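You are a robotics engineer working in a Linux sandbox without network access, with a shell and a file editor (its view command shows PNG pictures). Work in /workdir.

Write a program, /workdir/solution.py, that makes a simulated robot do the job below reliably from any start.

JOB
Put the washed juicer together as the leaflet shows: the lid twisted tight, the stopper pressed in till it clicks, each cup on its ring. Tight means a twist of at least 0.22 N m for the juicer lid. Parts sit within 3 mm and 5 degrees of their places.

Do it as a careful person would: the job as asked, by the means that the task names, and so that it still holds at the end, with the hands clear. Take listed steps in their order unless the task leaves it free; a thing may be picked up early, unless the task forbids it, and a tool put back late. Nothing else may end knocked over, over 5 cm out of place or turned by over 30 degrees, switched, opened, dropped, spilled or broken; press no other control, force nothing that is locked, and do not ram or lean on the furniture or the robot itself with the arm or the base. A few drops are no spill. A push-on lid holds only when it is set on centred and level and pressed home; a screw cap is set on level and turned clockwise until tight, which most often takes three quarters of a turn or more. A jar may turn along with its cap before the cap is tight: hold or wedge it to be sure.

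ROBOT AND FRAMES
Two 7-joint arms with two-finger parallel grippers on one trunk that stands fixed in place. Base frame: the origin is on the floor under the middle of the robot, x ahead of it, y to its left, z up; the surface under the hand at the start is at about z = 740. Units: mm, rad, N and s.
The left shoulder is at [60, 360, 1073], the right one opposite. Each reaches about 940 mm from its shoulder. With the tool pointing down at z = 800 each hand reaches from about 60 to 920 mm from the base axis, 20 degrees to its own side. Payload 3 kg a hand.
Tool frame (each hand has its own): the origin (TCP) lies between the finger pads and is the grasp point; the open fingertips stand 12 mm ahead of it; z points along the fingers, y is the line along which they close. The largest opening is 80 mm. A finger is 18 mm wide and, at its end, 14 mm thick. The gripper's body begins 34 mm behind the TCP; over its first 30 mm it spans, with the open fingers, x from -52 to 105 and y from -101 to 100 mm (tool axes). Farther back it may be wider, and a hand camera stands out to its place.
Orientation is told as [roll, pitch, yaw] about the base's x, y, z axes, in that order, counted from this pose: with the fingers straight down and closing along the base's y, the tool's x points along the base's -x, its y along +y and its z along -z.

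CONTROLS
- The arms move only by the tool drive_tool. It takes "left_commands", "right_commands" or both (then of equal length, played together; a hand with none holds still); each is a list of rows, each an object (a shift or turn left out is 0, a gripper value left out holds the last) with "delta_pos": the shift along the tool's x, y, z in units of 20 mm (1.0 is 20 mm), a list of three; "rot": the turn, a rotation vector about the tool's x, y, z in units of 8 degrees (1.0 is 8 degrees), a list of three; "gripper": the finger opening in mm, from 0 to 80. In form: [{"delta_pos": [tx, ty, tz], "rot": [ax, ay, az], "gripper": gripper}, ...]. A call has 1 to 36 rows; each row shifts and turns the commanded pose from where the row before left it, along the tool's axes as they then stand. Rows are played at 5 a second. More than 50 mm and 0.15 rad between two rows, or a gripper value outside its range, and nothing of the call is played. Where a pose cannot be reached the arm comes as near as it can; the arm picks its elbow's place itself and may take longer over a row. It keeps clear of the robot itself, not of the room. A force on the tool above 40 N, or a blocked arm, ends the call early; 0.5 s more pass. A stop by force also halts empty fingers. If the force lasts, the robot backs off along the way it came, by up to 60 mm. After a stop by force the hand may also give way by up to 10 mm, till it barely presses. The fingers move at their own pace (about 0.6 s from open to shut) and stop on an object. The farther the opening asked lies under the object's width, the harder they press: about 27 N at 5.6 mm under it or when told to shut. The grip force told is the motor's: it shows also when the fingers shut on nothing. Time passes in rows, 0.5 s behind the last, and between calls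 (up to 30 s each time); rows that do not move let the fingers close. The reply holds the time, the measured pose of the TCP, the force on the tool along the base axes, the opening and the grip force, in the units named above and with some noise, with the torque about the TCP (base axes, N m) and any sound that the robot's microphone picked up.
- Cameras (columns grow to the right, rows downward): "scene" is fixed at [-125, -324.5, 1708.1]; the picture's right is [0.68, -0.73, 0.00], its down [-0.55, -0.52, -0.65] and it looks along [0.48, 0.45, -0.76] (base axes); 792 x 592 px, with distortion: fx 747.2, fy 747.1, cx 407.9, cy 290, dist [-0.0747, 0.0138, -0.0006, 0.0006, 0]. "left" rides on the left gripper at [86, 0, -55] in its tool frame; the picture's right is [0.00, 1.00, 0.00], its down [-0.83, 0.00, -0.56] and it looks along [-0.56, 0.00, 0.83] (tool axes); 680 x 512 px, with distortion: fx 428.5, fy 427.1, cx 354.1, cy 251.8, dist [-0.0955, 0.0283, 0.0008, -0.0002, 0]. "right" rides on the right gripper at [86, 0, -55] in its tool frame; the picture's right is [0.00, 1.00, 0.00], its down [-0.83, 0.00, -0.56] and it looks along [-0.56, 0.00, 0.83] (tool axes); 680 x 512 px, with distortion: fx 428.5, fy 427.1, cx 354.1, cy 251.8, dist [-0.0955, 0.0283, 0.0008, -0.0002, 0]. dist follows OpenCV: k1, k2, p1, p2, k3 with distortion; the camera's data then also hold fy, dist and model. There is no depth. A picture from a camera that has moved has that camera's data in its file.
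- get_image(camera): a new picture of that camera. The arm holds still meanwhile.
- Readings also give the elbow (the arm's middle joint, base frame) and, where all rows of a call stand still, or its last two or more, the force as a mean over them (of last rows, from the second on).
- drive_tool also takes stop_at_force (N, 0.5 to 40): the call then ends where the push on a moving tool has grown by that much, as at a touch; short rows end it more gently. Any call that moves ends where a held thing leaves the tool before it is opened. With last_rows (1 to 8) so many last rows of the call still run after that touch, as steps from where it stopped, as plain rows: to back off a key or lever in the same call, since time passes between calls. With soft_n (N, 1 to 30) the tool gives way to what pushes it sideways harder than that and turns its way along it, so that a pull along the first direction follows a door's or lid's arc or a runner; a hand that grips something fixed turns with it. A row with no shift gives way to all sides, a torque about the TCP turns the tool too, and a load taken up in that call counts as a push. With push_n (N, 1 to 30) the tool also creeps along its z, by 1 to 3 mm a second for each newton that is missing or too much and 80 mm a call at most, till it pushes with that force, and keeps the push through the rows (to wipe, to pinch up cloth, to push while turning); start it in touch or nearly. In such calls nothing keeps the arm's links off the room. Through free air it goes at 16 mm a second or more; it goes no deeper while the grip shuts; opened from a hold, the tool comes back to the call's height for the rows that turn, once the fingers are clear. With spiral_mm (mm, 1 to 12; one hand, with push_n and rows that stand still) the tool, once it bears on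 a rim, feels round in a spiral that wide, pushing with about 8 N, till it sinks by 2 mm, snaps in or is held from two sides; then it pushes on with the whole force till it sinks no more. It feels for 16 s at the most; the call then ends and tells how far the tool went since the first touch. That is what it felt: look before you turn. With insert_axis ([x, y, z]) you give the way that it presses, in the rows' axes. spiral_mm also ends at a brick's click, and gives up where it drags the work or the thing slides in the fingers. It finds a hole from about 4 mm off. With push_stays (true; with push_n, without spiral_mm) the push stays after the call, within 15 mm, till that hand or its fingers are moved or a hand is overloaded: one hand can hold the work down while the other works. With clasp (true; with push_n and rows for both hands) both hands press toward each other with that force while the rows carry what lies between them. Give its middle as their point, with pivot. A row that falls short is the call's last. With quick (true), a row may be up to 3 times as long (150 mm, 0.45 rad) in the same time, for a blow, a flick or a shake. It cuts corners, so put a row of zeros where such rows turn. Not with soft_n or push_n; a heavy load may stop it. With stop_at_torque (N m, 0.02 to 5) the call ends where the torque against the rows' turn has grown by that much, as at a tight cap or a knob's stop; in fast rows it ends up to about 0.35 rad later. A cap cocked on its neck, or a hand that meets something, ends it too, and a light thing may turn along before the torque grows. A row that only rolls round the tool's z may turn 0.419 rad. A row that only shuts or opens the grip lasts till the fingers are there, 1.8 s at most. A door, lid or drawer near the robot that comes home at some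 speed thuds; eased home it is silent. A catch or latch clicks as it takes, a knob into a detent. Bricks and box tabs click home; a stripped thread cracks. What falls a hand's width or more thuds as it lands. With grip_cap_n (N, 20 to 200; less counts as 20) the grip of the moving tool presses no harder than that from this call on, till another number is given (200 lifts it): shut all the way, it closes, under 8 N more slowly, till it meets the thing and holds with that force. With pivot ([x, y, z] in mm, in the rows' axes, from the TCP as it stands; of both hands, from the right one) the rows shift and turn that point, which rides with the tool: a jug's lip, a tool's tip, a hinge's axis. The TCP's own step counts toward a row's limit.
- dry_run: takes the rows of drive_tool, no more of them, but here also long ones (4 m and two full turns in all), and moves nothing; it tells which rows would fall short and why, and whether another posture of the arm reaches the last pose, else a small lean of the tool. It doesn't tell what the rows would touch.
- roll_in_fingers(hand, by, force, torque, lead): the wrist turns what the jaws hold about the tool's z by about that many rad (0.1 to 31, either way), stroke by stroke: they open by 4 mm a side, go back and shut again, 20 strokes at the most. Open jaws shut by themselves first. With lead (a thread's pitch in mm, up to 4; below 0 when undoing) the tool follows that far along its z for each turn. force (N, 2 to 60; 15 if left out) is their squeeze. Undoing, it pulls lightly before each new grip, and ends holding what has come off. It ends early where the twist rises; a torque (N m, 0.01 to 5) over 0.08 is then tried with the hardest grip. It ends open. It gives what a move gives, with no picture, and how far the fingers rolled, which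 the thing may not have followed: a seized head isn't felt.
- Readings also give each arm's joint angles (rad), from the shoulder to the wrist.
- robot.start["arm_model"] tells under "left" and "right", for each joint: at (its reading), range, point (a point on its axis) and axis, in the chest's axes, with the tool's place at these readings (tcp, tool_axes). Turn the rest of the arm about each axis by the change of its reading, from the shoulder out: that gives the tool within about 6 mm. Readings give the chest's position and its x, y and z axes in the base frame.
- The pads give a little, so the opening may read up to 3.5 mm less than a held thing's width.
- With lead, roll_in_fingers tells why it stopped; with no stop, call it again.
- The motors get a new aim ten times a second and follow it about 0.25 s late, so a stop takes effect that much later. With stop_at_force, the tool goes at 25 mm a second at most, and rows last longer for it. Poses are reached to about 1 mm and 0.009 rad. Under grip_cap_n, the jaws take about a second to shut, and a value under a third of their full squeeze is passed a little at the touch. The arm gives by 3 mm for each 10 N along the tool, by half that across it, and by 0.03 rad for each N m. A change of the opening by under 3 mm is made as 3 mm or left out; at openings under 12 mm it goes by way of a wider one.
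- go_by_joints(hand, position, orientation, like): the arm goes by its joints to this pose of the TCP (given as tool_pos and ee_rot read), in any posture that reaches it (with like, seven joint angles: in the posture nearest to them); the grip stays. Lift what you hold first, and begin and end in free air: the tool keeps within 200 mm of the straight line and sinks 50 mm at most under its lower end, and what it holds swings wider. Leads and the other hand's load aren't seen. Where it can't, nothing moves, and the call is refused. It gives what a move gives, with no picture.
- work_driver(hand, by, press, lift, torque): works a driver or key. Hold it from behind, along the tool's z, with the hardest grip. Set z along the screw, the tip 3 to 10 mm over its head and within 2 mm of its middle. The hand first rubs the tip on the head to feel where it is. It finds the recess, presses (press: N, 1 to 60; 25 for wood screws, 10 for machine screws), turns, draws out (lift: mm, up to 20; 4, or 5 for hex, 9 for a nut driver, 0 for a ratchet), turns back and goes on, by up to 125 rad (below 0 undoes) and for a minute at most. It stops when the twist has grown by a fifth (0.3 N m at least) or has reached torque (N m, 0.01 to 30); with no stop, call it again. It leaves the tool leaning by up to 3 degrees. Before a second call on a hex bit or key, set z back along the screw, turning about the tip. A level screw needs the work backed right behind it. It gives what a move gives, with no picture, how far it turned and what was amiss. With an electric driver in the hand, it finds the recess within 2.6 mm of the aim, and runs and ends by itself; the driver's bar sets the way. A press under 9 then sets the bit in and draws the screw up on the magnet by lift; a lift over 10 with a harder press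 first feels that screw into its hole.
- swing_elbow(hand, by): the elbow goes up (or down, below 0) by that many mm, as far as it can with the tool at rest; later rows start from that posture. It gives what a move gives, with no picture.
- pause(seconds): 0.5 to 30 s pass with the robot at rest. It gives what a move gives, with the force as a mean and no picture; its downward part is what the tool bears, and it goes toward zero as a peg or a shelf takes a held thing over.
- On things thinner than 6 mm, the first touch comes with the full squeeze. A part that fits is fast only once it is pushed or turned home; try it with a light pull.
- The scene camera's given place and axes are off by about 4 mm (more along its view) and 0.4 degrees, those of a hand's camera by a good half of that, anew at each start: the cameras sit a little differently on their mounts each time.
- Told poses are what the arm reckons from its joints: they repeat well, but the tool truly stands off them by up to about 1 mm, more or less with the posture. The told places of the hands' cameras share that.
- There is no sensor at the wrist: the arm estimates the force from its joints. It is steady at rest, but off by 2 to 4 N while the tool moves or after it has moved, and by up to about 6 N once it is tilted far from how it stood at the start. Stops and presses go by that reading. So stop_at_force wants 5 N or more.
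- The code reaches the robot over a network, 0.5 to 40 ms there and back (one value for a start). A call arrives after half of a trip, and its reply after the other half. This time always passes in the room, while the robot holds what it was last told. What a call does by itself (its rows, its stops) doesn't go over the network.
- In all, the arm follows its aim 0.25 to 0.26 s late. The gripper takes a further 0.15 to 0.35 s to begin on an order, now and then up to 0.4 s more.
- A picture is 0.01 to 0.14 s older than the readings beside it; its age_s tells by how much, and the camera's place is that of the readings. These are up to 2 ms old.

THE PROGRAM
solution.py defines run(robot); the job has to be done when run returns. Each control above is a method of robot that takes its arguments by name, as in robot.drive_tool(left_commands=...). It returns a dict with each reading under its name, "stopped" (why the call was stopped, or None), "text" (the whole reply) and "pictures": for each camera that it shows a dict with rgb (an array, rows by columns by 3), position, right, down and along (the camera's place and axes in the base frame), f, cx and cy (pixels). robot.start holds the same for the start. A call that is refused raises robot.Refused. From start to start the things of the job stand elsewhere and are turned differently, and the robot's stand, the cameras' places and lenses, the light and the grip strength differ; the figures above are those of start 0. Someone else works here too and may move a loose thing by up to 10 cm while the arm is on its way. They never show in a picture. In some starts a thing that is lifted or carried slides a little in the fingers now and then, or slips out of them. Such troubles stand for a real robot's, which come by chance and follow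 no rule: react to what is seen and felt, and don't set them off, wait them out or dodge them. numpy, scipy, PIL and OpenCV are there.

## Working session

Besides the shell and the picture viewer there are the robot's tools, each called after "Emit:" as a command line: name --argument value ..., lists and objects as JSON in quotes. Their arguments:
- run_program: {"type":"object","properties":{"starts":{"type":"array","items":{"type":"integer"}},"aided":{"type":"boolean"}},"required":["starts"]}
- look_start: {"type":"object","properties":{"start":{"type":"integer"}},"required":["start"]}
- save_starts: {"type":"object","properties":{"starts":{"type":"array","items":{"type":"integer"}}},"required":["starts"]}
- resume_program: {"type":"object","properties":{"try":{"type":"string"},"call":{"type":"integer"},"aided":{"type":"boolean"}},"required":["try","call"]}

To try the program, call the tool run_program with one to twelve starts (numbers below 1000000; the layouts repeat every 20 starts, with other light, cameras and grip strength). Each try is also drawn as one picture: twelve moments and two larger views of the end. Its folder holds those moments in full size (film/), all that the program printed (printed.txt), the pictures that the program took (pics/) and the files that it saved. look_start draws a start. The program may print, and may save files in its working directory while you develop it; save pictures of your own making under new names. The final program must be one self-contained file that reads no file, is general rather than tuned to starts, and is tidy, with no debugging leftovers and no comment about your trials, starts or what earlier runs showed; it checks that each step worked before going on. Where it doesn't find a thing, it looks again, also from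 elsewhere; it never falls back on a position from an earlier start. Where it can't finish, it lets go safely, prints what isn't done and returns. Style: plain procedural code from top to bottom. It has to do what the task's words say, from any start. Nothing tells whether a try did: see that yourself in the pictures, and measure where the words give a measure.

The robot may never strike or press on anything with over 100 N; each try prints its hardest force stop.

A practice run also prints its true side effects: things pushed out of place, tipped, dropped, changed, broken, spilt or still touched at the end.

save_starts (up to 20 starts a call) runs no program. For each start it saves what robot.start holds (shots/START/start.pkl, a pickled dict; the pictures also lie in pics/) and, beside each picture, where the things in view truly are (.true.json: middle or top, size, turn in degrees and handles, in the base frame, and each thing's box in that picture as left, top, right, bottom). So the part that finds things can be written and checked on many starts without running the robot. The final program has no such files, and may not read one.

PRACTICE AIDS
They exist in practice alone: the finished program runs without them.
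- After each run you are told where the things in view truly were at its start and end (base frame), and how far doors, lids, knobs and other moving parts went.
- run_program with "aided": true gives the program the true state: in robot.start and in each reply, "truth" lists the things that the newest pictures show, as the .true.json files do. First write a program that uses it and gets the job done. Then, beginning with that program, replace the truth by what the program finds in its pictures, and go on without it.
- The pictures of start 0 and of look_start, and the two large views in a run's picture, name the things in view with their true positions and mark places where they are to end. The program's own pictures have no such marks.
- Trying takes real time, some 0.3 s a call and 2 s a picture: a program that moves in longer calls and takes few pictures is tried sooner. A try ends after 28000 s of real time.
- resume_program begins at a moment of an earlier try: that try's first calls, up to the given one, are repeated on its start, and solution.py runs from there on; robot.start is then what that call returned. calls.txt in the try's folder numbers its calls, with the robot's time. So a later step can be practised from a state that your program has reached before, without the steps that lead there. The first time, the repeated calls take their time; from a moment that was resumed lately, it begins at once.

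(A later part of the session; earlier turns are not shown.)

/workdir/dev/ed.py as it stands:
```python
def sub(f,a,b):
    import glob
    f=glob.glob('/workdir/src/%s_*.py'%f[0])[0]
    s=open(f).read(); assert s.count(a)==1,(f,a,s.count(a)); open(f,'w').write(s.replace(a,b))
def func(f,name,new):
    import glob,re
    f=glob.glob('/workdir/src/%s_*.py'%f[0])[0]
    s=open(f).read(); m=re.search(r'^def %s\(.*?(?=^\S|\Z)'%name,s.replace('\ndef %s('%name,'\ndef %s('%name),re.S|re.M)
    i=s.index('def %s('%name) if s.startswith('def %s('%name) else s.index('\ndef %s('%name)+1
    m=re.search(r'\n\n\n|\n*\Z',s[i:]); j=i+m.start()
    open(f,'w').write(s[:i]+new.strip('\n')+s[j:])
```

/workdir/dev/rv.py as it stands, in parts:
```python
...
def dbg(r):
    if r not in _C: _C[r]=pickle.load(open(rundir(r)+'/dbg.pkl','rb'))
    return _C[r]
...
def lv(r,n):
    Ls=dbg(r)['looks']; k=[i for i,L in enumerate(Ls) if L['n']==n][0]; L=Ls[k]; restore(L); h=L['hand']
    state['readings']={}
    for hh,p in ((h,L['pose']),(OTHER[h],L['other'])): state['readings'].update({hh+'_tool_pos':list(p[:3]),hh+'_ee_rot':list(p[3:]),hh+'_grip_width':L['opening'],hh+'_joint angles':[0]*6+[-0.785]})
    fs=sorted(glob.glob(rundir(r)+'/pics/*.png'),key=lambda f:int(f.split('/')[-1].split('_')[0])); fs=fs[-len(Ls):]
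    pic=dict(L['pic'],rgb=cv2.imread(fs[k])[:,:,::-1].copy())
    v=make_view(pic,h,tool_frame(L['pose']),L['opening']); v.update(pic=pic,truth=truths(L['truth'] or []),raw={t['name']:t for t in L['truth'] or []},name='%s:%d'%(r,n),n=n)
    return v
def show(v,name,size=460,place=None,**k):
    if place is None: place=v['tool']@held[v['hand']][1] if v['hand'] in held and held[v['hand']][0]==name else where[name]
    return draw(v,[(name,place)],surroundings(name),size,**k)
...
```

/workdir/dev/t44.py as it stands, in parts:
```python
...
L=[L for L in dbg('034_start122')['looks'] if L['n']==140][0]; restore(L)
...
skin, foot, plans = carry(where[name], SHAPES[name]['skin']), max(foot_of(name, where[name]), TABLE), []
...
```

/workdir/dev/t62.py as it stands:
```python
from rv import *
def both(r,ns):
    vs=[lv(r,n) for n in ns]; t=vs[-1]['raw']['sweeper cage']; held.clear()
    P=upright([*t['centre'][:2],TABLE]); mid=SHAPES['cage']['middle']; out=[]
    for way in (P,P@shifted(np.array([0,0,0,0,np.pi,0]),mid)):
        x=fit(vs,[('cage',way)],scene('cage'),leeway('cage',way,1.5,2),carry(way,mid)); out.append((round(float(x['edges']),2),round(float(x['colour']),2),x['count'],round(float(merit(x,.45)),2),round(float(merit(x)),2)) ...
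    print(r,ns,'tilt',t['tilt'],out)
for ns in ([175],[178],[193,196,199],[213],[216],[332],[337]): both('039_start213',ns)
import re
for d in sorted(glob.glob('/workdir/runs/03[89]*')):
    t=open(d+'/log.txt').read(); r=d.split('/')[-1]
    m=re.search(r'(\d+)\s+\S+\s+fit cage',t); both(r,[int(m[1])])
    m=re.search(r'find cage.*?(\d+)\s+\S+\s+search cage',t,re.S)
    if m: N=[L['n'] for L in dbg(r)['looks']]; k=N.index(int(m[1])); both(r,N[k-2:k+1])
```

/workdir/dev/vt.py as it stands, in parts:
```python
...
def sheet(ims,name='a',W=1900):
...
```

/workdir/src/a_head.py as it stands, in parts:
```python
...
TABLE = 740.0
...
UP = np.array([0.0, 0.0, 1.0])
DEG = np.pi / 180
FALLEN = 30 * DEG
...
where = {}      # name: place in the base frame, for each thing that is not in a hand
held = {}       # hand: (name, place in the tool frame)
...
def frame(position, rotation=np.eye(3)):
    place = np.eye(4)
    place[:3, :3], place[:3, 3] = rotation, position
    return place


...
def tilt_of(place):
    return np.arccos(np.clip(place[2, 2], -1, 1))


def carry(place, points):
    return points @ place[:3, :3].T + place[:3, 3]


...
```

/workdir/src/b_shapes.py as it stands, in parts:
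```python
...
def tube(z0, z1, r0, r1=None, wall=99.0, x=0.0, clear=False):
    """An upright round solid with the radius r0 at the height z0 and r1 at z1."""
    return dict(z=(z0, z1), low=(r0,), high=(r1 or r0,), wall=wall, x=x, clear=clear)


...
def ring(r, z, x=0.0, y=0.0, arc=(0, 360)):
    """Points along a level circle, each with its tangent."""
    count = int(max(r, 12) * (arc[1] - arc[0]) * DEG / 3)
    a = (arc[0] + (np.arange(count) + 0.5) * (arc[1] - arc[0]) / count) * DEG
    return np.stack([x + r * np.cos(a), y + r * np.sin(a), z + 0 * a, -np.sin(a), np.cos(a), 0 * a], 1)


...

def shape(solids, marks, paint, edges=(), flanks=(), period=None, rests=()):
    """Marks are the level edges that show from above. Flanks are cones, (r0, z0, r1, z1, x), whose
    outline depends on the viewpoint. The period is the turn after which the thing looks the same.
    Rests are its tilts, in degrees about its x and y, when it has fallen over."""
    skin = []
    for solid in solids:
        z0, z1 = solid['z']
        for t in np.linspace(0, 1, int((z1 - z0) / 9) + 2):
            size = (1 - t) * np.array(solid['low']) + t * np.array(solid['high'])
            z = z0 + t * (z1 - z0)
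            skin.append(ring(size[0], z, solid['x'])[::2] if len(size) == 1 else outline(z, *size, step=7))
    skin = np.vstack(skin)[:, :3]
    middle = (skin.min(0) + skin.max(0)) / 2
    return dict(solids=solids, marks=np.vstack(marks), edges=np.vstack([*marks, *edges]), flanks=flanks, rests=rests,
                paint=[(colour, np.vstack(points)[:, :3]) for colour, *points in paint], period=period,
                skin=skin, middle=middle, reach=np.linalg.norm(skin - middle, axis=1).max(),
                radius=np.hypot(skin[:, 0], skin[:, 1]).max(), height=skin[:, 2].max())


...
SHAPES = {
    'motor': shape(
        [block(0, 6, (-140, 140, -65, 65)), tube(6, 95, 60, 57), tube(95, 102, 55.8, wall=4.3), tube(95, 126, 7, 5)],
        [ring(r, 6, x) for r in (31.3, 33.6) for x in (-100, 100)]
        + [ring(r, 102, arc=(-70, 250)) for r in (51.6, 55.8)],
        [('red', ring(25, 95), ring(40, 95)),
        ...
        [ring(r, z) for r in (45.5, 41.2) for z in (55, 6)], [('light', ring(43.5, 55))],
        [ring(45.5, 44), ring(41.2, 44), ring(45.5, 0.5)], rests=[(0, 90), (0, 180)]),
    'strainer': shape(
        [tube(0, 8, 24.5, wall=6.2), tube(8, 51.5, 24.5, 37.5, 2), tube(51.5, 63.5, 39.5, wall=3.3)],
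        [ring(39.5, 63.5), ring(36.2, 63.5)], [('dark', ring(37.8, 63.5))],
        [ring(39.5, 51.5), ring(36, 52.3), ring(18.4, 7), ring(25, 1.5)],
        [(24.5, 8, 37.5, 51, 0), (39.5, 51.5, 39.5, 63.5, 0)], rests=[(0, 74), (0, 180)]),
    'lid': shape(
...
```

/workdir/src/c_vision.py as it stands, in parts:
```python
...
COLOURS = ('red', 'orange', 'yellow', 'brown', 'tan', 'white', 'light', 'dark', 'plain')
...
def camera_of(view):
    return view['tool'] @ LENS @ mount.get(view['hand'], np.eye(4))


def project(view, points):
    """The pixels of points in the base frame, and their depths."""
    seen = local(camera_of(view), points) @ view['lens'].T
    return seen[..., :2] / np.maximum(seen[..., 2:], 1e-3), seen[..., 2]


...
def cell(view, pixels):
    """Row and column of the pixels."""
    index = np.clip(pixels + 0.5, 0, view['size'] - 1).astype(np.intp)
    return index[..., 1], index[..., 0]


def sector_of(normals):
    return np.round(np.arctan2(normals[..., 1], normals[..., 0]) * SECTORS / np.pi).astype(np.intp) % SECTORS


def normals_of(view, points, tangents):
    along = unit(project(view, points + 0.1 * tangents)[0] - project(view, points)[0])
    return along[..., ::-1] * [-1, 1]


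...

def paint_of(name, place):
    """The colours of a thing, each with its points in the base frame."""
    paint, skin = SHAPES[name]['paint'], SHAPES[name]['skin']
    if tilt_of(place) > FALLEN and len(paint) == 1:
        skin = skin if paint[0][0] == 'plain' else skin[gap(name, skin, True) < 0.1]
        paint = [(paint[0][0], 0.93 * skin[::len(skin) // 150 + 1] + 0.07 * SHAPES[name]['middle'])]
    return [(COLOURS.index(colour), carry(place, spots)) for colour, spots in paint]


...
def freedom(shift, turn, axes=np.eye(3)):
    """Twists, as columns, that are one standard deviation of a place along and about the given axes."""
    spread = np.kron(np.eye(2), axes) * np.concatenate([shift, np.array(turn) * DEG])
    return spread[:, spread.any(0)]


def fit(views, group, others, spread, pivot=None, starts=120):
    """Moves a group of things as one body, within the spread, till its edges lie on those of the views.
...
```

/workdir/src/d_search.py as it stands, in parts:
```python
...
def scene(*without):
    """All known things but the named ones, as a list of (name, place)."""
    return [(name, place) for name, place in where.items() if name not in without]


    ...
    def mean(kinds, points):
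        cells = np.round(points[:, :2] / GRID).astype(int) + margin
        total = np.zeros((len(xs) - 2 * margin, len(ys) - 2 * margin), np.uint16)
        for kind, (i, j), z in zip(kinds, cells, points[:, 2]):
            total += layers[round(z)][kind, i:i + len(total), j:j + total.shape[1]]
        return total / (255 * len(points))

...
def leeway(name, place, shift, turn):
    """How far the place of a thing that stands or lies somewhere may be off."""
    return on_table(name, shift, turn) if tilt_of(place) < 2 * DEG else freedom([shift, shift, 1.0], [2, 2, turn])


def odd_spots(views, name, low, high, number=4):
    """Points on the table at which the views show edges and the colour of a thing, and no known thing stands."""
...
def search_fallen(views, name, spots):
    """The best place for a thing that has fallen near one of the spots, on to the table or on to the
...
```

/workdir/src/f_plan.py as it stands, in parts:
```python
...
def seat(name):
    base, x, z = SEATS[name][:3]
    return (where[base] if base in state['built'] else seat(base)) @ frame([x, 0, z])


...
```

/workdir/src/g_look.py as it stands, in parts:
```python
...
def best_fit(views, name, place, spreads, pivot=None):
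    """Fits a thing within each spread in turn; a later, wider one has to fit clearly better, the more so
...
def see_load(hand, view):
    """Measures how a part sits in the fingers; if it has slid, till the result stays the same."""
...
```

View /workdir/runs/040_start221/film.png

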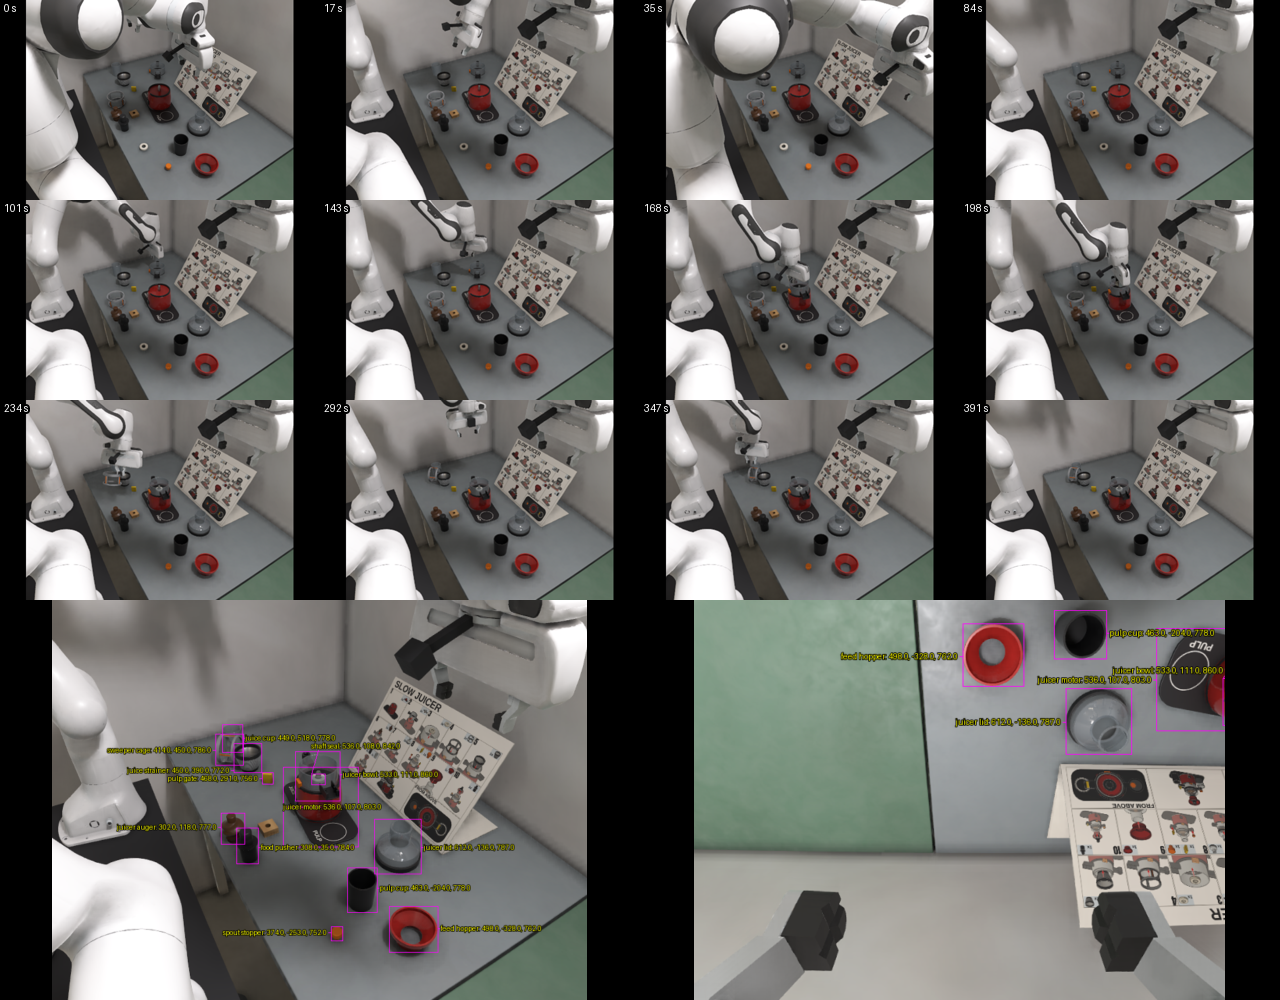

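```bash
cd /workdir; grep -B2 "not as wide" runs/040_start213/log.txt runs/040_start220/log.txt | grep '  \. ' | cut -c1-160; cd dev; export OMP_NUM_THREADS=1 OPENBLAS_NUM_THREADS=1; cat > t65.py <<'E'
from rv import *
ims=[]
for r,n,name in [('040_start220',420,'strainer'),('040_start220',423,'strainer'),('040_start213',488,'strainer'),('040_start213',491,'strainer'),('040_start213',357,'cage'),('040_start221',274,'cage')]:
    N=[L['n'] for L in dbg(r)['looks']]; n=min(N,key=lambda k:abs(k-n))
    v=lv(r,n); ims.append(show(v,name,500))
sheet(ims,3)
E
python t65.py; grep -n "def sheet" -A8 vt.py; grep -n "def draw" -A22 vt.py
```

```text
runs/040_start213/log.txt- 494  645.1      . l 3 [294.3, 227.2, 808.4] [3.2, 61.4, 32.9] F [-0.3, -1.3, 1.0] Tz 0.14 w 53.7 27.7 el 36 ey 367 q13 [-0.16, 0.28] 
runs/040_start213/log.txt- 495  646.4      . l 1 [294.1, 227.4, 807.6] [3.2, 61.4, 32.9] F [-0.3, -0.7, 0.0] Tz 0.16 w 69.7 0.0 el 36 ey 367 q13 [-0.16, 0.28]  
runs/040_start213/log.txt- 543  725.4      . l 3 [292.4, 232.4, 807.5] [1.6, 53.8, 31.2] F [-1.5, -1.3, 0.9] Tz 0.03 w 54.1 28.0 el 23 ey 354 q13 [-0.09, 0.25] 
runs/040_start213/log.txt- 544  726.5      . l 1 [292.4, 232.4, 807.5] [1.6, 53.8, 31.2] F [-1.2, -1.4, 1.0] Tz 0.02 w 70.0 0.1 el 23 ey 354 q13 [-0.09, 0.25]  
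runs/040_start213/log.txt- 631  877.2      . l 3 [313.4, 259.8, 809.0] [-1.3, 48.2, 44.0] F [0.6, -2.0, -1.6] Tz -0.01 w 53.4 29.1 el 13 ey 364 q13 [-0.14, 0.19
runs/040_start213/log.txt- 632  878.3      . l 1 [313.4, 259.8, 809.0] [-1.3, 48.3, 44.0] F [0.2, -1.9, -1.5] Tz 0.0 w 70.4 0.1 el 12 ey 364 q13 [-0.14, 0.19]  
runs/040_start213/log.txt- 752 1025.3      . l 3 [319.3, 250.0, 807.3] [0.8, -57.5, -210.7] F [-3.4, 0.5, 3.4] Tz 0.12 w 53.0 28.8 el 59 ey 326 q13 [0.01, 0.41]
runs/040_start213/log.txt- 753 1026.2      . l 1 [319.3, 250.1, 807.3] [1.8, -57.5, -211.5] F [-1.8, 0.6, -0.8] Tz 0.17 w 70.0 0.0 el 58 ey 326 q13 [0.0, 0.41] 
runs/040_start213/log.txt- 914 1240.9      . l 3 [322.6, 279.9, 808.2] [0.3, 43.5, -0.0] F [-1.1, -0.2, -1.0] Tz 0.05 w 53.7 28.8 el 7 ey 334 q13 [0.13, 0.08]  
runs/040_start213/log.txt- 915 1242.4      . l 1 [322.6, 279.9, 808.2] [0.3, 43.5, -0.0] F [-0.9, -0.2, -1.0] Tz 0.06 w 69.7 0.1 el 7 ey 334 q13 [0.13, 0.08]  
runs/040_start213/log.txt- 998 1375.4      . l 3 [331.3, 307.6, 808.8] [0.1, 40.1, 14.8] F [-1.2, -0.4, 0.9] Tz 0.24 w 53.7 28.4 el 2 ey 347 q13 [0.1, -0.03]  s
runs/040_start213/log.txt- 999 1376.5      . l 1 [331.3, 307.6, 808.8] [0.1, 40.1, 14.8] F [-1.3, -0.2, 0.9] Tz 0.25 w 69.7 0.0 el 2 ey 347 q13 [0.1, -0.03]  st
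runs/040_start220/log.txt- 426  530.4      . l 3 [468.3, 356.5, 774.6] [0.3, -9.3, -45.7] F [0.6, -1.9, -0.1] Tz 0.03 w 54.2 44.0 el 50 ey 370 q13 [-0.18, 0.27]
runs/040_start220/log.txt- 427  531.5      . l 1 [468.3, 356.5, 774.6] [0.3, -9.3, -45.7] F [0.5, -2.0, -0.2] Tz 0.04 w 70.3 0.1 el 50 ey 370 q13 [-0.18, 0.27] 
38:def sheet(ims,name='a',W=1900):
39-    rows=[];cur=[];w=0
40-    for i in ims:
41-        if w+i.shape[1]>W and cur: rows.append(cur);cur=[];w=0
42-        cur.append(i);w+=i.shape[1]
43-    rows.append(cur)
44-    W=max(sum(i.shape[1] for i in r) for r in rows)
45-    out=np.zeros((sum(max(i.shape[0] for i in r) for r in rows),W,3),np.uint8);y=0
46-    for r in rows:
23:def draw(v,group,others=[],size=460,edges=True,gain=0.7,full=False):
24-    m=expected(v,group,others,np.zeros(3)); im=(255*(undist(v)/255.)**gain).astype(np.uint8)[:,:,::-1]
25-    pts=m['pixels']
26-    if len(pts)==0 or full: lo=np.zeros(2,int); hi=v['size']
27-    else: lo=np.maximum(pts.min(0)-14,0).astype(int); hi=np.minimum(pts.max(0)+14,v['size']).astype(int)
28-    k=size/max(hi-lo)
29-    im=cv2.resize(im[lo[1]:hi[1],lo[0]:hi[0]],None,fx=k,fy=k,interpolation=cv2.INTER_CUBIC)
30-    if edges:
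31-        for p in ((v['points']-lo+.5)*k).astype(int):
32-            if 0<=p[0]<im.shape[1] and 0<=p[1]<im.shape[0]: im[p[1],p[0]]=(255,255,0)
33-    if len(pts):
34-        ap=misses(m,np.zeros((1,6)))[1][0]/m['slack']
35-        for p,a in zip((pts-lo+.5)*k-.5,ap): cv2.circle(im,(int(p[0]*8),int(p[1]*8)),9,(0,255,0) if a<1.2 else (255,0,255),-1,cv2.LINE_AA,3)
36-    im=im[::-1,::-1].copy(); cv2.putText(im,v['name'],(3,14),0,0.5,(0,255,255),1)
37-    return im
38-def sheet(ims,name='a',W=1900):
39-    rows=[];cur=[];w=0
40-    for i in ims:
41-        if w+i.shape[1]>W and cur: rows.append(cur);cur=[];w=0
42-        cur.append(i);w+=i.shape[1]
43-    rows.append(cur)
44-    W=max(sum(i.shape[1] for i in r) for r in rows)
45-    out=np.zeros((sum(max(i.shape[0] for i in r) for r in rows),W,3),np.uint8);y=0Traceback (most recent call last):
  File "/workdir/dev/t65.py", line 6, in <module>
    sheet(ims,3)
    ~~~~~^^^^^^^
  File "/workdir/dev/vt.py", line 50, in sheet
    cv2.imwrite('/workdir/pics/'+name+'.png',out)
                ~~~~~~~~~~~~~~~~^~~~~
TypeError: can only concatenate str (not "int") to str
```

```bash
cd /workdir/dev; export OMP_NUM_THREADS=1 OPENBLAS_NUM_THREADS=1; sed -i 's/sheet(ims,3)/sheet(ims)/; s/show(v,name,500)/show(v,name,600)/' t65.py; python t65.py
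```

```text
(no output)
```

View /workdir/pics/a.png

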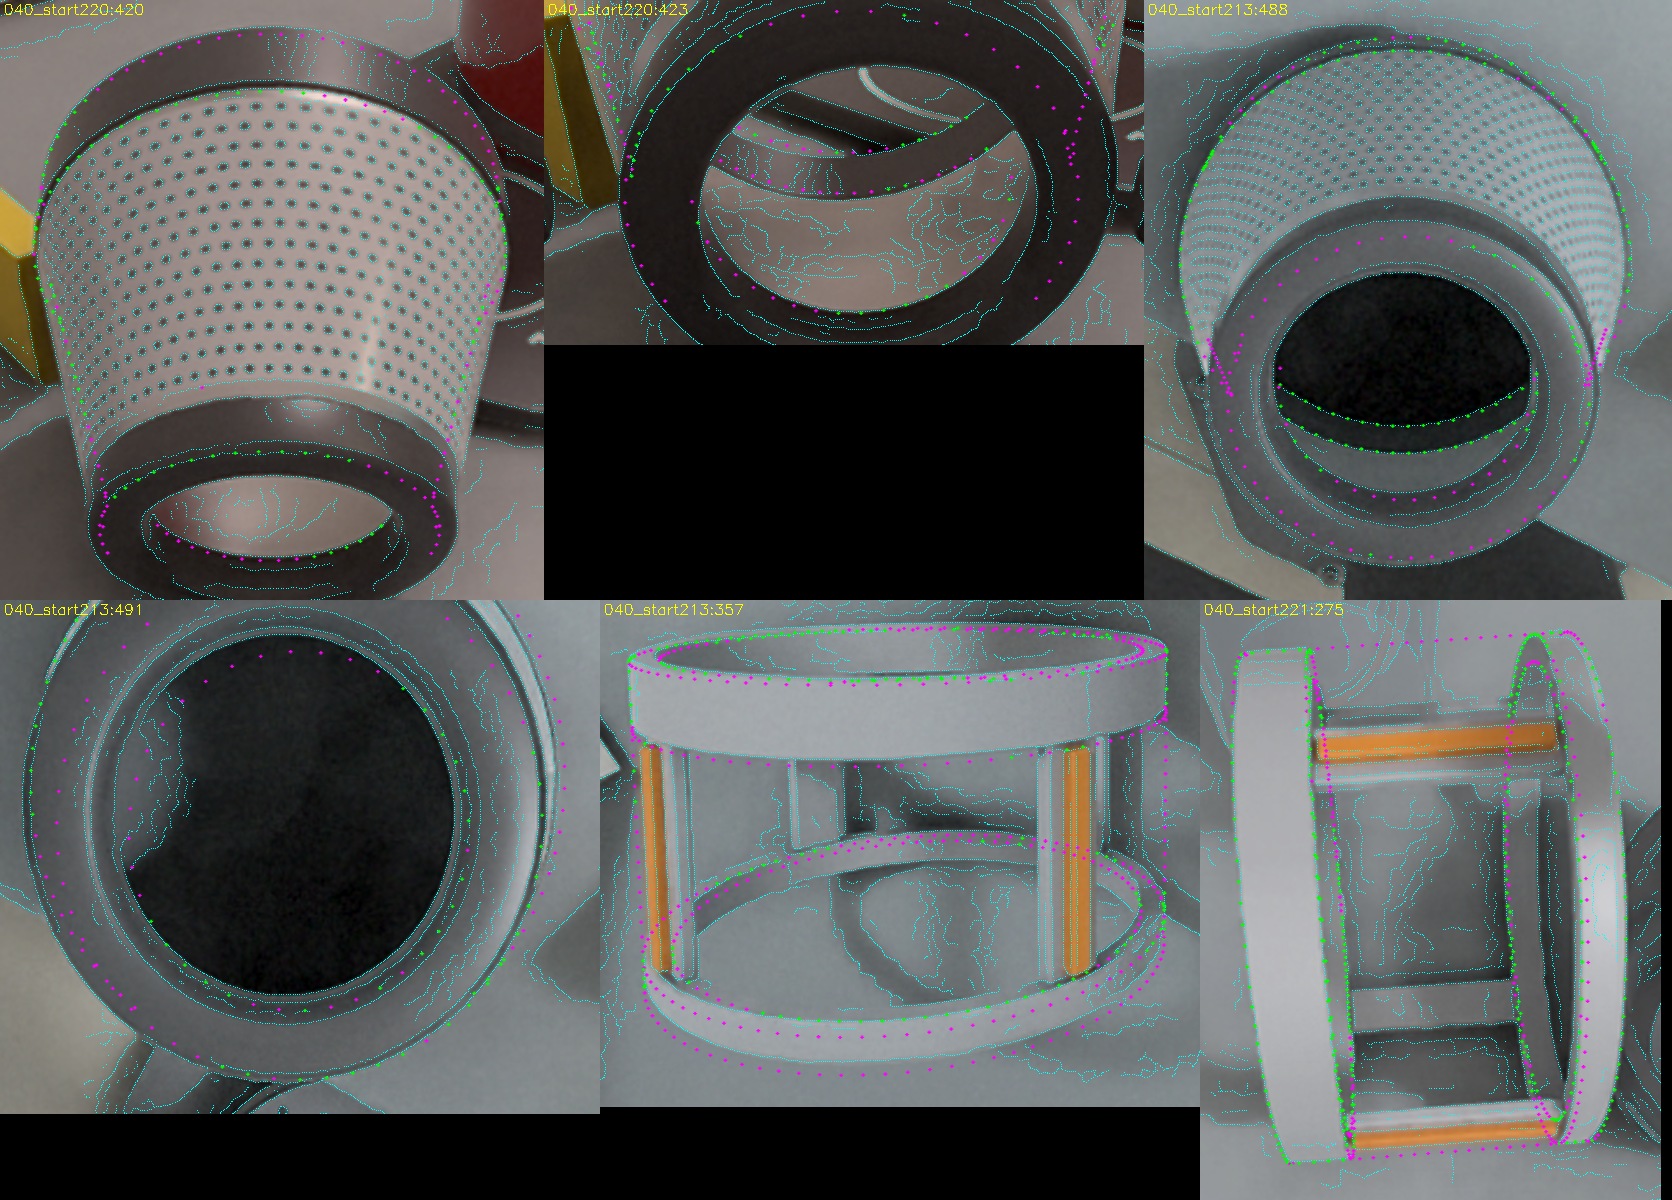

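```bash
cd /workdir/dev; export OMP_NUM_THREADS=1 OPENBLAS_NUM_THREADS=1; cat > t66.py <<'E'
import glob,re,collections,numpy as np,os
C=collections.Counter(); N=0; F=collections.defaultdict(list); T=collections.defaultdict(list)
for d in sorted(glob.glob('/workdir/runs/0[234]*')):
    if not os.path.exists(d+'/log.txt'):
        for m in re.finditer(r'the ([a-z ]+) is not in the',open(d+'/printed.txt').read()): C[m[1]]+=1
        N+=1; continue
    t=open(d+'/log.txt').read(); s=open(d+'/solution.py').read()
    if '_DRILL' not in s and 'put_on juice cup' in t and 'survey' in t:
        N+=1
        for m in re.finditer(r'the ([a-z ]+) is not in the',open(d+'/printed.txt').read()): C[m[1]]+=1
    if int(d.split('/')[-1][:3])>=28:
      for m in re.finditer(r'fallen ([a-z ]+) q (\S+) tilt (\S+) ERR \[(.*?)\] yaw \S+ truetilt (\S+) age (\d+)',t):
        if float(m[5])>30:
            ok=np.linalg.norm(eval(m[4]))<5 and abs(float(m[3])-float(m[5]))<12
            F[(m[1],int(round(float(m[5])/15)*15))].append((float(m[2]),ok))
      for m in re.finditer(r"take ([a-z ]+) \('\w+', (\(.*?\)).*?\n(.*?)(set_aside|!!![^\n]*|line_up)",t,re.S):
        T[(m[1],m[2])].append(m[4][:9] if '!!!' not in m[4] else m[4][-22:])
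print(N,C)
for k in sorted(F): print(k,'ok',sorted(q for q,o in F[k] if o)[::max(1,len(F[k])//8)],'wrong',sorted(q for q,o in F[k] if not o)[-4:])
for k in sorted(T): print(k,dict(collections.Counter(T[k])))
E
python t66.py
```

```text
41 Counter({'seal': 7, 'bowl': 3, 'pusher': 2, 'auger': 1, 'juice cup': 1, 'strainer': 1, 'stopper': 1, 'pulp cup': 1, 'hopper': 1})
('cage', 90) ok [0.27, 0.29, 0.29, 0.29, 0.36, 0.38] wrong [0.14, 0.33]
('cage', 135) ok [] wrong [0.13, 0.15, 0.16, 0.18]
('cage', 180) ok [0.29, 0.42, 0.54] wrong []
('gate', 90) ok [0.52, 0.59, 0.61, 0.64, 0.65, 0.68, 0.69, 0.71, 0.74] wrong []
('gate', 180) ok [] wrong [0.48, 0.49, 0.5, 0.5]
('hopper', 60) ok [0.61, 0.66] wrong []
('hopper', 180) ok [0.7, 0.74] wrong []
('juice cup', 90) ok [0.39, 0.4, 0.41, 0.49, 0.5, 0.53, 0.53, 0.54, 0.59, 0.61, 0.61, 0.62] wrong []
('pulp cup', 90) ok [0.42, 0.45, 0.48, 0.5, 0.56, 0.62, 0.62, 0.67] wrong [0.31, 0.39]
('pulp cup', 180) ok [0.42, 0.48] wrong []
('pusher', 75) ok [0.51, 0.56, 0.57, 0.62] wrong []
('pusher', 90) ok [0.52, 0.57, 0.58, 0.58, 0.59, 0.6, 0.64] wrong [0.17, 0.26, 0.32, 0.36]
('stopper', 60) ok [0.59, 0.67] wrong []
('stopper', 90) ok [0.52, 0.56, 0.62, 0.62, 0.64, 0.66, 0.67, 0.69] wrong [0.12]
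('strainer', 75) ok [0.23, 0.24, 0.25, 0.29, 0.31, 0.33] wrong [0.21, 0.24, 0.27, 0.28]
('strainer', 180) ok [0.39, 0.4, 0.41, 0.42, 0.43, 0.43, 0.45, 0.46, 0.51] wrong [0.43, 0.46, 0.47, 0.5]
('auger', '(66, 22, 6, 0)') {'line_up': 49, 'was stopped on its way': 4, 'set_aside': 8, 'er is not where it was': 4}
('bowl', '(40, 3, 0, 48.25)') {'line_up': 60, 'was stopped on its way': 3, 'set_aside': 3, 'wl is not where it was': 4, 'in the way to the bowl': 1, 's not in the left hand': 2, '!!! DROPPED bowl': 1}
('cage', '(3.5, 4, 9, 43.4)') {'set_aside': 1}
('cage', '(51.5, 4, 9, 43.4)') {'line_up': 53, 'was stopped on its way': 5, '!!! DROPPED cage': 5, ' not in the right hand': 1, 'set_aside': 1, ' way for the left hand': 3}
('gate', '(10, 27, 5, 0)') {'set_aside': 3}
('gate', '(16, 32, 5, 0)') {'set_aside': 1, 'te is not where it was': 1}
('gate', '(21, 10, 7, 0)') {'set_aside': 1}
('gate', '(21, 27, 5, 0)') {'set_aside': 3}
('gate', '(26.3, 27, 9, 0)') {'!!! DROPPED gate': 7, 'was stopped on its way': 7, 's wide as it should be': 1, 'set_aside': 30, 'line_up': 44, ' not in the right hand': 1, 'way for the right hand': 2}
('hopper', '(41.5, 3, 9, 42.9)') {'line_up': 39, ' not in the right hand': 2, 'set_aside': 4, 'er is not where it was': 1, '!!! DROPPED hopper': 1}
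('hopper', '(6, 58, 8, 0)') {'set_aside': 1}
('juice cup', '(15, 55, 0, 0)') {'set_aside': 1}
('juice cup', '(63, 59, 0, 0)') {'was stopped on its way': 1, 'set_aside': 6, 'line_up': 46, '!!! DROPPED juice cup': 4, 's not in the left hand': 1}
('lid', '(81, 49, 0, 0)') {'line_up': 47, 'set_aside': 3, 'id is not where it was': 2}
('pulp cup', '(15, 55, 0, 0)') {'set_aside': 1}
('pulp cup', '(63, 59, 0, 0)') {'line_up': 39, '!!! DROPPED pulp cup': 4, 'set_aside': 4, 'up is not where it was': 1, ' way for the left hand': 1}
('pusher', '(24, 38, 0, 0)') {'set_aside': 4}
('pusher', '(76, 28, 6, 0)') {'line_up': 39, 's not in the left hand': 1, ' not in the right hand': 2, 'set_aside': 6, 'er is not where it was': 1, '!!! DROPPED pusher': 4}
('seal', '(8, 33.5, 10, 0)') {'line_up': 59, 'al is not where it was': 8, ' not in the right hand': 5, 's not in the left hand': 10, 'set_aside': 3, '!!! DROPPED seal': 5}
('stopper', '(16.8, 22, 8.5, 0)') {'line_up': 41, 'was stopped on its way': 7, 'the way to the stopper': 1, '!!! DROPPED stopper': 3, ' way for the left hand': 4, 'set_aside': 8, ' not in the right hand': 1}
('stopper', '(18.5, 22, 8.5, 0)') {'set_aside': 2}
('stopper', '(2.5, 11.6, 9, 0)') {'set_aside': 1, ' way for the left hand': 3}
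('strainer', '(3, 49, 8, 0)') {'s wide as it should be': 7, 'was stopped on its way': 1}
('strainer', '(59.5, 3, 9, 37.8)') {'line_up': 48, 'er is not where it was': 4, 'set_aside': 1, 's not in the left hand': 1, '!!! DROPPED strainer': 3}
```

```bash
cd /workdir/dev; export OMP_NUM_THREADS=1 OPENBLAS_NUM_THREADS=1; cat > t67.py <<'E'
from rv import *
r='040_start213'; N=[L['n'] for L in dbg(r)['looks'] if 452<L['n']<=491]; print(N)
vs=[lv(r,n) for n in N]
t=vs[-1]['raw'].get('juice strainer') or vs[0]['raw']['juice strainer']; print(t)
P=frame([*t['centre'][:2],TABLE+63.5],np.diag([1,-1,-1.]))
x=fit(vs,[('strainer',P)],scene('strainer'),freedom([1.5,1.5,0.01],[0,0,0])); P=x['motion']@P; print(P[:3,3],x['edges'],x['colour'])
def score(r_,z,near=None):
    pts=ring(r_,z); tot=0;cnt=0
    for v in vs:
        p=carry(P,pts[:,:3]); tn=pts[:,3:]@P[:3,:3].T
        if near is not None:
            k=((camera_of(v)[:3,3]-p)[:,:2]*(p-P[:3,3])[:,:2]).sum(1)*near>0; p,tn=p[k],tn[k]
        px,d=project(v,p); nm=normals_of(v,p,tn)
        way=v['points'][v['nearest'][(sector_of(nm),*cell(v,px))]]-px
        tot+=np.exp(-0.5*(np.linalg.norm(way,axis=1)/0.9)**2).sum(); cnt+=len(p)
    return tot/cnt
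for rs,zs,near in [(np.arange(16,21,.25),np.arange(-2,12,.5),None),(np.arange(24,30,.25),np.arange(-2,4,.5),None),(np.arange(24,30,.25),np.arange(5,14,.5),1),(np.arange(37,42,.25),np.arange(48,56,.5),1)]:
    S=np.array([[score(a,b,near) for b in zs] for a in rs])
    from scipy.ndimage import maximum_filter
    pk=np.argwhere((S==maximum_filter(S,3))); pk=sorted(pk,key=lambda k:-S[tuple(k)])[:4]
    print([(float(rs[i]),float(zs[j]),round(float(S[i,j]),2)) for i,j in pk])
E
python t67.py
```

```text
[456, 459, 462, 466, 471, 479, 488, 491]
{'name': 'juice strainer', 'centre': [287.0, 224.0, 772.0], 'size': [78.0, 78.0, 64.0], 'yaw': 173.0, 'tilt': 180, 'foot_top_z': [740.0, 804.0]}
[287.40317261 224.09329642 803.50166919] 0.453166411136421 0.84375
[(20.25, -1.5, 0.45), (18.75, 0.0, 0.39), (19.0, 7.0, 0.38), (18.25, 6.0, 0.38)]
[(26.25, -1.5, 0.46), (26.0, 0.5, 0.37), (28.0, 2.0, 0.35), (28.0, 3.0, 0.35)]
[(27.0, 7.0, 0.53), (27.5, 10.0, 0.5), (27.75, 6.5, 0.49), (27.0, 12.5, 0.45)]
[(39.5, 50.0, 0.63), (39.0, 54.5, 0.46), (41.25, 48.5, 0.38), (40.75, 53.5, 0.29)]
```

```bash
cd /workdir/dev; export OMP_NUM_THREADS=1 OPENBLAS_NUM_THREADS=1; cat > t68.py <<'E'
from rv import *
import re
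def evaluate():
    rows=[]
    for d in sorted(glob.glob('/workdir/runs/03[89]*')):
        t=open(d+'/log.txt').read(); r=d.split('/')[-1]
        for n in sorted({int(m[1]) for m in re.finditer(r'(\d+)\s+\S+\s+fit strainer',t)})[:5]:
            v=lv(r,n); tr=v['raw'].get('juice strainer')
            if not tr: continue
            h=v['hand']
            if h in held: see_load(h,v); P=v['tool']@held[h][1]; k='load'; q=best_fit([v],'strainer',P,[freedom([.3]*3,[.1]*3)])[0]
            else: q,P=best_fit([v],'strainer',where.get('strainer',seat('strainer')),[freedom([2,2,.5],[0,0,0])]); k='stand'
            rows.append((k,q,*(carry(P,31.75*UP)-tr['centre']),tilt_of(P)/DEG-tr['tilt']))
    for k in('stand','load'):
        a=np.array([r[1:] for r in rows if r[0]==k]); print(k,len(a),'mean',a.mean(0).round(2),'sd',a.std(0).round(2))
def fallen():
    for r,ns in [('040_start220',[227,230,233]),('040_start220',[239,242,245]),('040_start213',[456,459,462]),('040_start213',[466,471,479]),('040_start213',[268,271,274]),('040_start221',[269,272,275])]:
        Ns=[L['n'] for L in dbg(r)['looks']]; k=Ns.index(ns[-1]); vs=[lv(r,n) for n in Ns[k-2:k+1]]
        name='strainer' if ns[0]>400 or '220' in r else 'cage'; tr=[v['raw'] for v in vs if vt_full[name] in v['raw']][-1][vt_full[name]]; where.pop(name,None)
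        spots=odd_spots(vs,name,np.array(tr['centre'][:2])-170,np.array(tr['centre'][:2])+170)
        q,P=search_fallen(vs,name,spots); x=fit(vs,[(name,P)],scene(name),leeway(name,P,1,1),carry(P,SHAPES[name]['middle']))
        print(r,ns,name,'q %.2f edges %.2f colour %.2f'%(q,x['edges'],x['colour']),(carry(P,SHAPES[name]['middle'])-tr['centre']).round(1),round(tilt_of(P)/DEG),tr['tilt'],'spot off',[round(np.linalg.norm(s[:2]-tr['centre'][:2])) for s in spots])
vt_full={'strainer':'juice strainer','cage':'sweeper cage'}
evaluate(); fallen()
E
python t68.py > /tmp/old.txt; cat > _e.py <<'E'
from ed import *
func('c','paint_of','''
def paint_of(name, place):
    """The colours of a thing, each with its points in the base frame."""
    paint = SHAPES[name]['paint']
    if tilt_of(place) > FALLEN and len(paint) == 1:
        paint = [(paint[0][0], SHAPES[name]['coat'])]
    return [(COLOURS.index(colour), carry(place, spots)) for colour, spots in paint]
''')
sub('b','''def shape(solids, marks, paint, edges=(), flanks=(), period=None, rests=()):
    """Marks are the level edges that show from above. Flanks are cones, (r0, z0, r1, z1, x), whose
    outline depends on the viewpoint. The period is the turn after which the thing looks the same.
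    Rests are its tilts, in degrees about its x and y, when it has fallen over."""''','''def shape(solids, marks, paint, edges=(), flanks=(), period=None, rests=(), coat=()):
    """Marks are the level edges that show from above. Flanks are cones, (r0, z0, r1, z1, x), whose
    outline depends on the viewpoint. The period is the turn after which the thing looks the same.
    Rests are its tilts, in degrees about its x and y, when it has fallen over; the coat tells where
    its colour shows then, if not all over."""''')
sub('b','''    return dict(solids=solids,''','''    coat = np.vstack(coat)[:, :3] if coat else 0.93 * skin + 0.07 * middle
    return dict(solids=solids,''')
sub('b','''                skin=skin, middle=middle, reach=np.linalg.norm(skin - middle, axis=1).max(),
                radius=np.hypot(skin[:, 0], skin[:, 1]).max(), height=skin[:, 2].max())''','''                coat=coat[::len(coat) // 150 + 1], skin=skin, middle=middle, height=skin[:, 2].max(),
                reach=np.linalg.norm(skin - middle, axis=1).max(), radius=np.hypot(skin[:, 0], skin[:, 1]).max())''')
sub('b','''        [ring(45.5, 44), ring(41.2, 44), ring(45.5, 0.5)], rests=[(0, 90), (0, 180)]),''','''        [ring(45.5, 44), ring(41.2, 44), ring(45.5, 0.5)], rests=[(0, 90), (0, 180)],
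        coat=[ring(45.3, 49), ring(45.3, 3), ring(43.5, 0)]),''')
sub('b','''        [tube(0, 8, 24.5, wall=6.2), tube(8, 51.5, 24.5, 37.5, 2), tube(51.5, 63.5, 39.5, wall=3.3)],''','''        [tube(0, 8, 27.2, wall=8.8), tube(8, 51.5, 27.2, 38.3, 2), tube(51.5, 63.5, 39.5, wall=3.3)],''')
sub('b','''        [ring(39.5, 51.5), ring(36, 52.3), ring(18.4, 7), ring(25, 1.5)],
        [(24.5, 8, 37.5, 51, 0), (39.5, 51.5, 39.5, 63.5, 0)], rests=[(0, 74), (0, 180)]),''','''        [ring(39.5, 51.5), ring(36, 52.3), ring(18.4, 7), ring(27, 0.5), ring(27.3, 8)],
        [(27.2, 8, 38.3, 51, 0), (39.5, 51.5, 39.5, 63.5, 0)], rests=[(0, 76), (0, 180)],
        coat=[ring(39.3, 57), ring(27, 4), ring(23, 0), ring(37.8, 63.5)]),''')
sub('f',"(3, 49, 8, 0)","(3, 54.5, 8, 0)")
E
python _e.py; python t68.py > /tmp/new.txt; cat /tmp/old.txt /tmp/new.txt
```

```text
stand 40 mean [ 0.69 -0.1   0.01  0.56  0.06] sd [0.08 0.49 0.42 0.29 0.1 ]
load 25 mean [ 0.66 -0.4  -0.07  0.59  0.3 ] sd [0.03 0.5  0.35 0.43 0.25]
040_start220 [227, 230, 233] strainer q 0.24 edges 0.32 colour 0.76 [ 1.1 19.8 -2.5] 75 76 spot off [47, 21, 75, 30]
040_start220 [239, 242, 245] strainer q 0.20 edges 0.53 colour 0.13 [-0.5  1.9  1.9] 76 76 spot off [47, 22, 17, 78]
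040_start213 [456, 459, 462] strainer q 0.51 edges 0.58 colour 0.86 [2.5 1.  2.2] 178 180 spot off [28, 59, 8, 38]
040_start213 [466, 471, 479] strainer q 0.46 edges 0.53 colour 0.83 [ 0.3 -0.7  0.9] 179 180 spot off [14, 49, 40, 30]
040_start213 [268, 271, 274] cage q 0.29 edges 0.53 colour 0.34 [-0.6  0.  -0.3] 90 90 spot off [35, 66, 38, 3]
040_start221 [269, 272, 275] cage q 0.14 edges 0.21 colour 0.55 [-25.4  22.   -0.2] 90 90 spot off [80, 48, 111, 35]
stand 40 mean [ 0.71 -0.12 -0.03  0.57  0.06] sd [0.08 0.48 0.4  0.28 0.1 ]
load 25 mean [ 0.73 -0.56 -0.16  0.74  0.33] sd [0.02 0.53 0.38 0.46 0.28]
040_start220 [227, 230, 233] strainer q 0.58 edges 0.62 colour 0.93 [-0.6  0.7  0.4] 77 76 spot off [47, 21, 75, 30]
040_start220 [239, 242, 245] strainer q 0.59 edges 0.64 colour 0.94 [-0.2  0.2  0.5] 75 76 spot off [47, 22, 17, 78]
040_start213 [456, 459, 462] strainer q 0.55 edges 0.63 colour 0.86 [0.7 0.3 1.1] 179 180 spot off [28, 59, 8, 38]
040_start213 [466, 471, 479] strainer q 0.59 edges 0.62 colour 0.94 [0.7 0.1 0.8] 179 180 spot off [14, 49, 40, 30]
040_start213 [268, 271, 274] cage q 0.30 edges 0.53 colour 0.35 [-0.5  0.  -0.2] 90 90 spot off [35, 66, 38, 3]
040_start221 [269, 272, 275] cage q 0.23 edges 0.29 colour 0.75 [-37.3  32.5   0.3] 90 90 spot off [80, 48, 111, 35]
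```

```bash
cd /workdir/dev; export OMP_NUM_THREADS=1 OPENBLAS_NUM_THREADS=1; cat > _e.py <<'E'
from ed import *
func('c','paint_of','''
def paint_of(name, place):
    """The colours of a thing, each with its points in the base frame."""
    paint = SHAPES[name]['coat' if tilt_of(place) > FALLEN else 'paint']
    return [(COLOURS.index(colour), carry(place, spots)) for colour, spots in paint]
''')
sub('b','''; the coat tells where
    its colour shows then, if not all over."""''','''; the coat is its paint
    then, unless it has one colour all over."""''')
sub('b','''    coat = np.vstack(coat)[:, :3] if coat else 0.93 * skin + 0.07 * middle
''','''    all_over = [(paint[0][0], 0.93 * skin[::len(skin) // 150 + 1] + 0.07 * middle)] if len(paint) == 1 else paint
    paint, coat = [[(colour, np.vstack(spots)[:, :3]) for colour, *spots in kind] for kind in (paint, coat or all_over)]
''')
sub('b','''                paint=[(colour, np.vstack(points)[:, :3]) for colour, *points in paint], period=period,
                coat=coat[::len(coat) // 150 + 1], skin=skin, middle=middle, height=skin[:, 2].max(),
''','''                paint=paint, coat=coat, period=period, skin=skin, middle=middle, height=skin[:, 2].max(),
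''')
sub('b',"coat=[ring(45.3, 49), ring(45.3, 3), ring(43.5, 0)]","coat=[('plain', ring(45.3, 49), ring(45.3, 3))]")
sub('b',"coat=[ring(39.3, 57), ring(27, 4), ring(23, 0), ring(37.8, 63.5)]","coat=[('dark', ring(39.3, 57), ring(27, 4), ring(23, 0))]")
E
python _e.py; sed -i 's/^evaluate(); fallen()/fallen()/' t68.py; python t68.py; python t62.py | head -8
```

```text
040_start220 [227, 230, 233] strainer q 0.60 edges 0.62 colour 0.97 [-0.7  0.7  0.3] 77 76 spot off [47, 21, 75, 30]
040_start220 [239, 242, 245] strainer q 0.61 edges 0.64 colour 0.97 [-0.2  0.4  0.2] 76 76 spot off [47, 22, 17, 78]
040_start213 [456, 459, 462] strainer q 0.55 edges 0.63 colour 0.84 [0.6 0.3 1. ] 179 180 spot off [28, 59, 8, 38]
040_start213 [466, 471, 479] strainer q 0.58 edges 0.62 colour 0.94 [0.6 0.1 0.9] 179 180 spot off [14, 49, 40, 30]
040_start213 [268, 271, 274] cage q 0.50 edges 0.53 colour 0.91 [-0.5 -0.  -0.2] 90 90 spot off [35, 66, 38, 3]
040_start221 [269, 272, 275] cage q 0.43 edges 0.60 colour 0.60 [-0.6  0.5 -0.7] 90 90 spot off [80, 48, 111, 35]
039_start213 [175] tilt 0 [(0.73, 0.72, 473, 0.63, 0.58), (0.66, 0.96, 482, 0.64, 0.63)]
039_start213 [178] tilt 0 [(0.7, 0.53, 350, 0.53, 0.45), (0.48, 0.99, 387, 0.47, 0.46)]
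039_start213 [193, 196, 199] tilt 180 [(0.45, 1.0, 1361, 0.45, 0.45), (0.56, 0.67, 1397, 0.47, 0.43)]
039_start213 [213] tilt 180 [(0.47, 0.99, 473, 0.46, 0.46), (0.78, 0.78, 481, 0.69, 0.64)]
039_start213 [216] tilt 180 [(0.32, 0.93, 297, 0.3, 0.29), (0.63, 0.97, 341, 0.61, 0.6)]
039_start213 [332] tilt 180 [(0.49, 0.99, 447, 0.48, 0.48), (0.76, 0.99, 464, 0.74, 0.74)]
039_start213 [337] tilt 180 [(0.48, 0.42, 473, 0.34, 0.28), (0.77, 0.99, 483, 0.76, 0.75)]
038_start204 [252] tilt 0 [(0.72, 0.95, 475, 0.69, 0.68), (0.65, 0.99, 483, 0.63, 0.63)]
```

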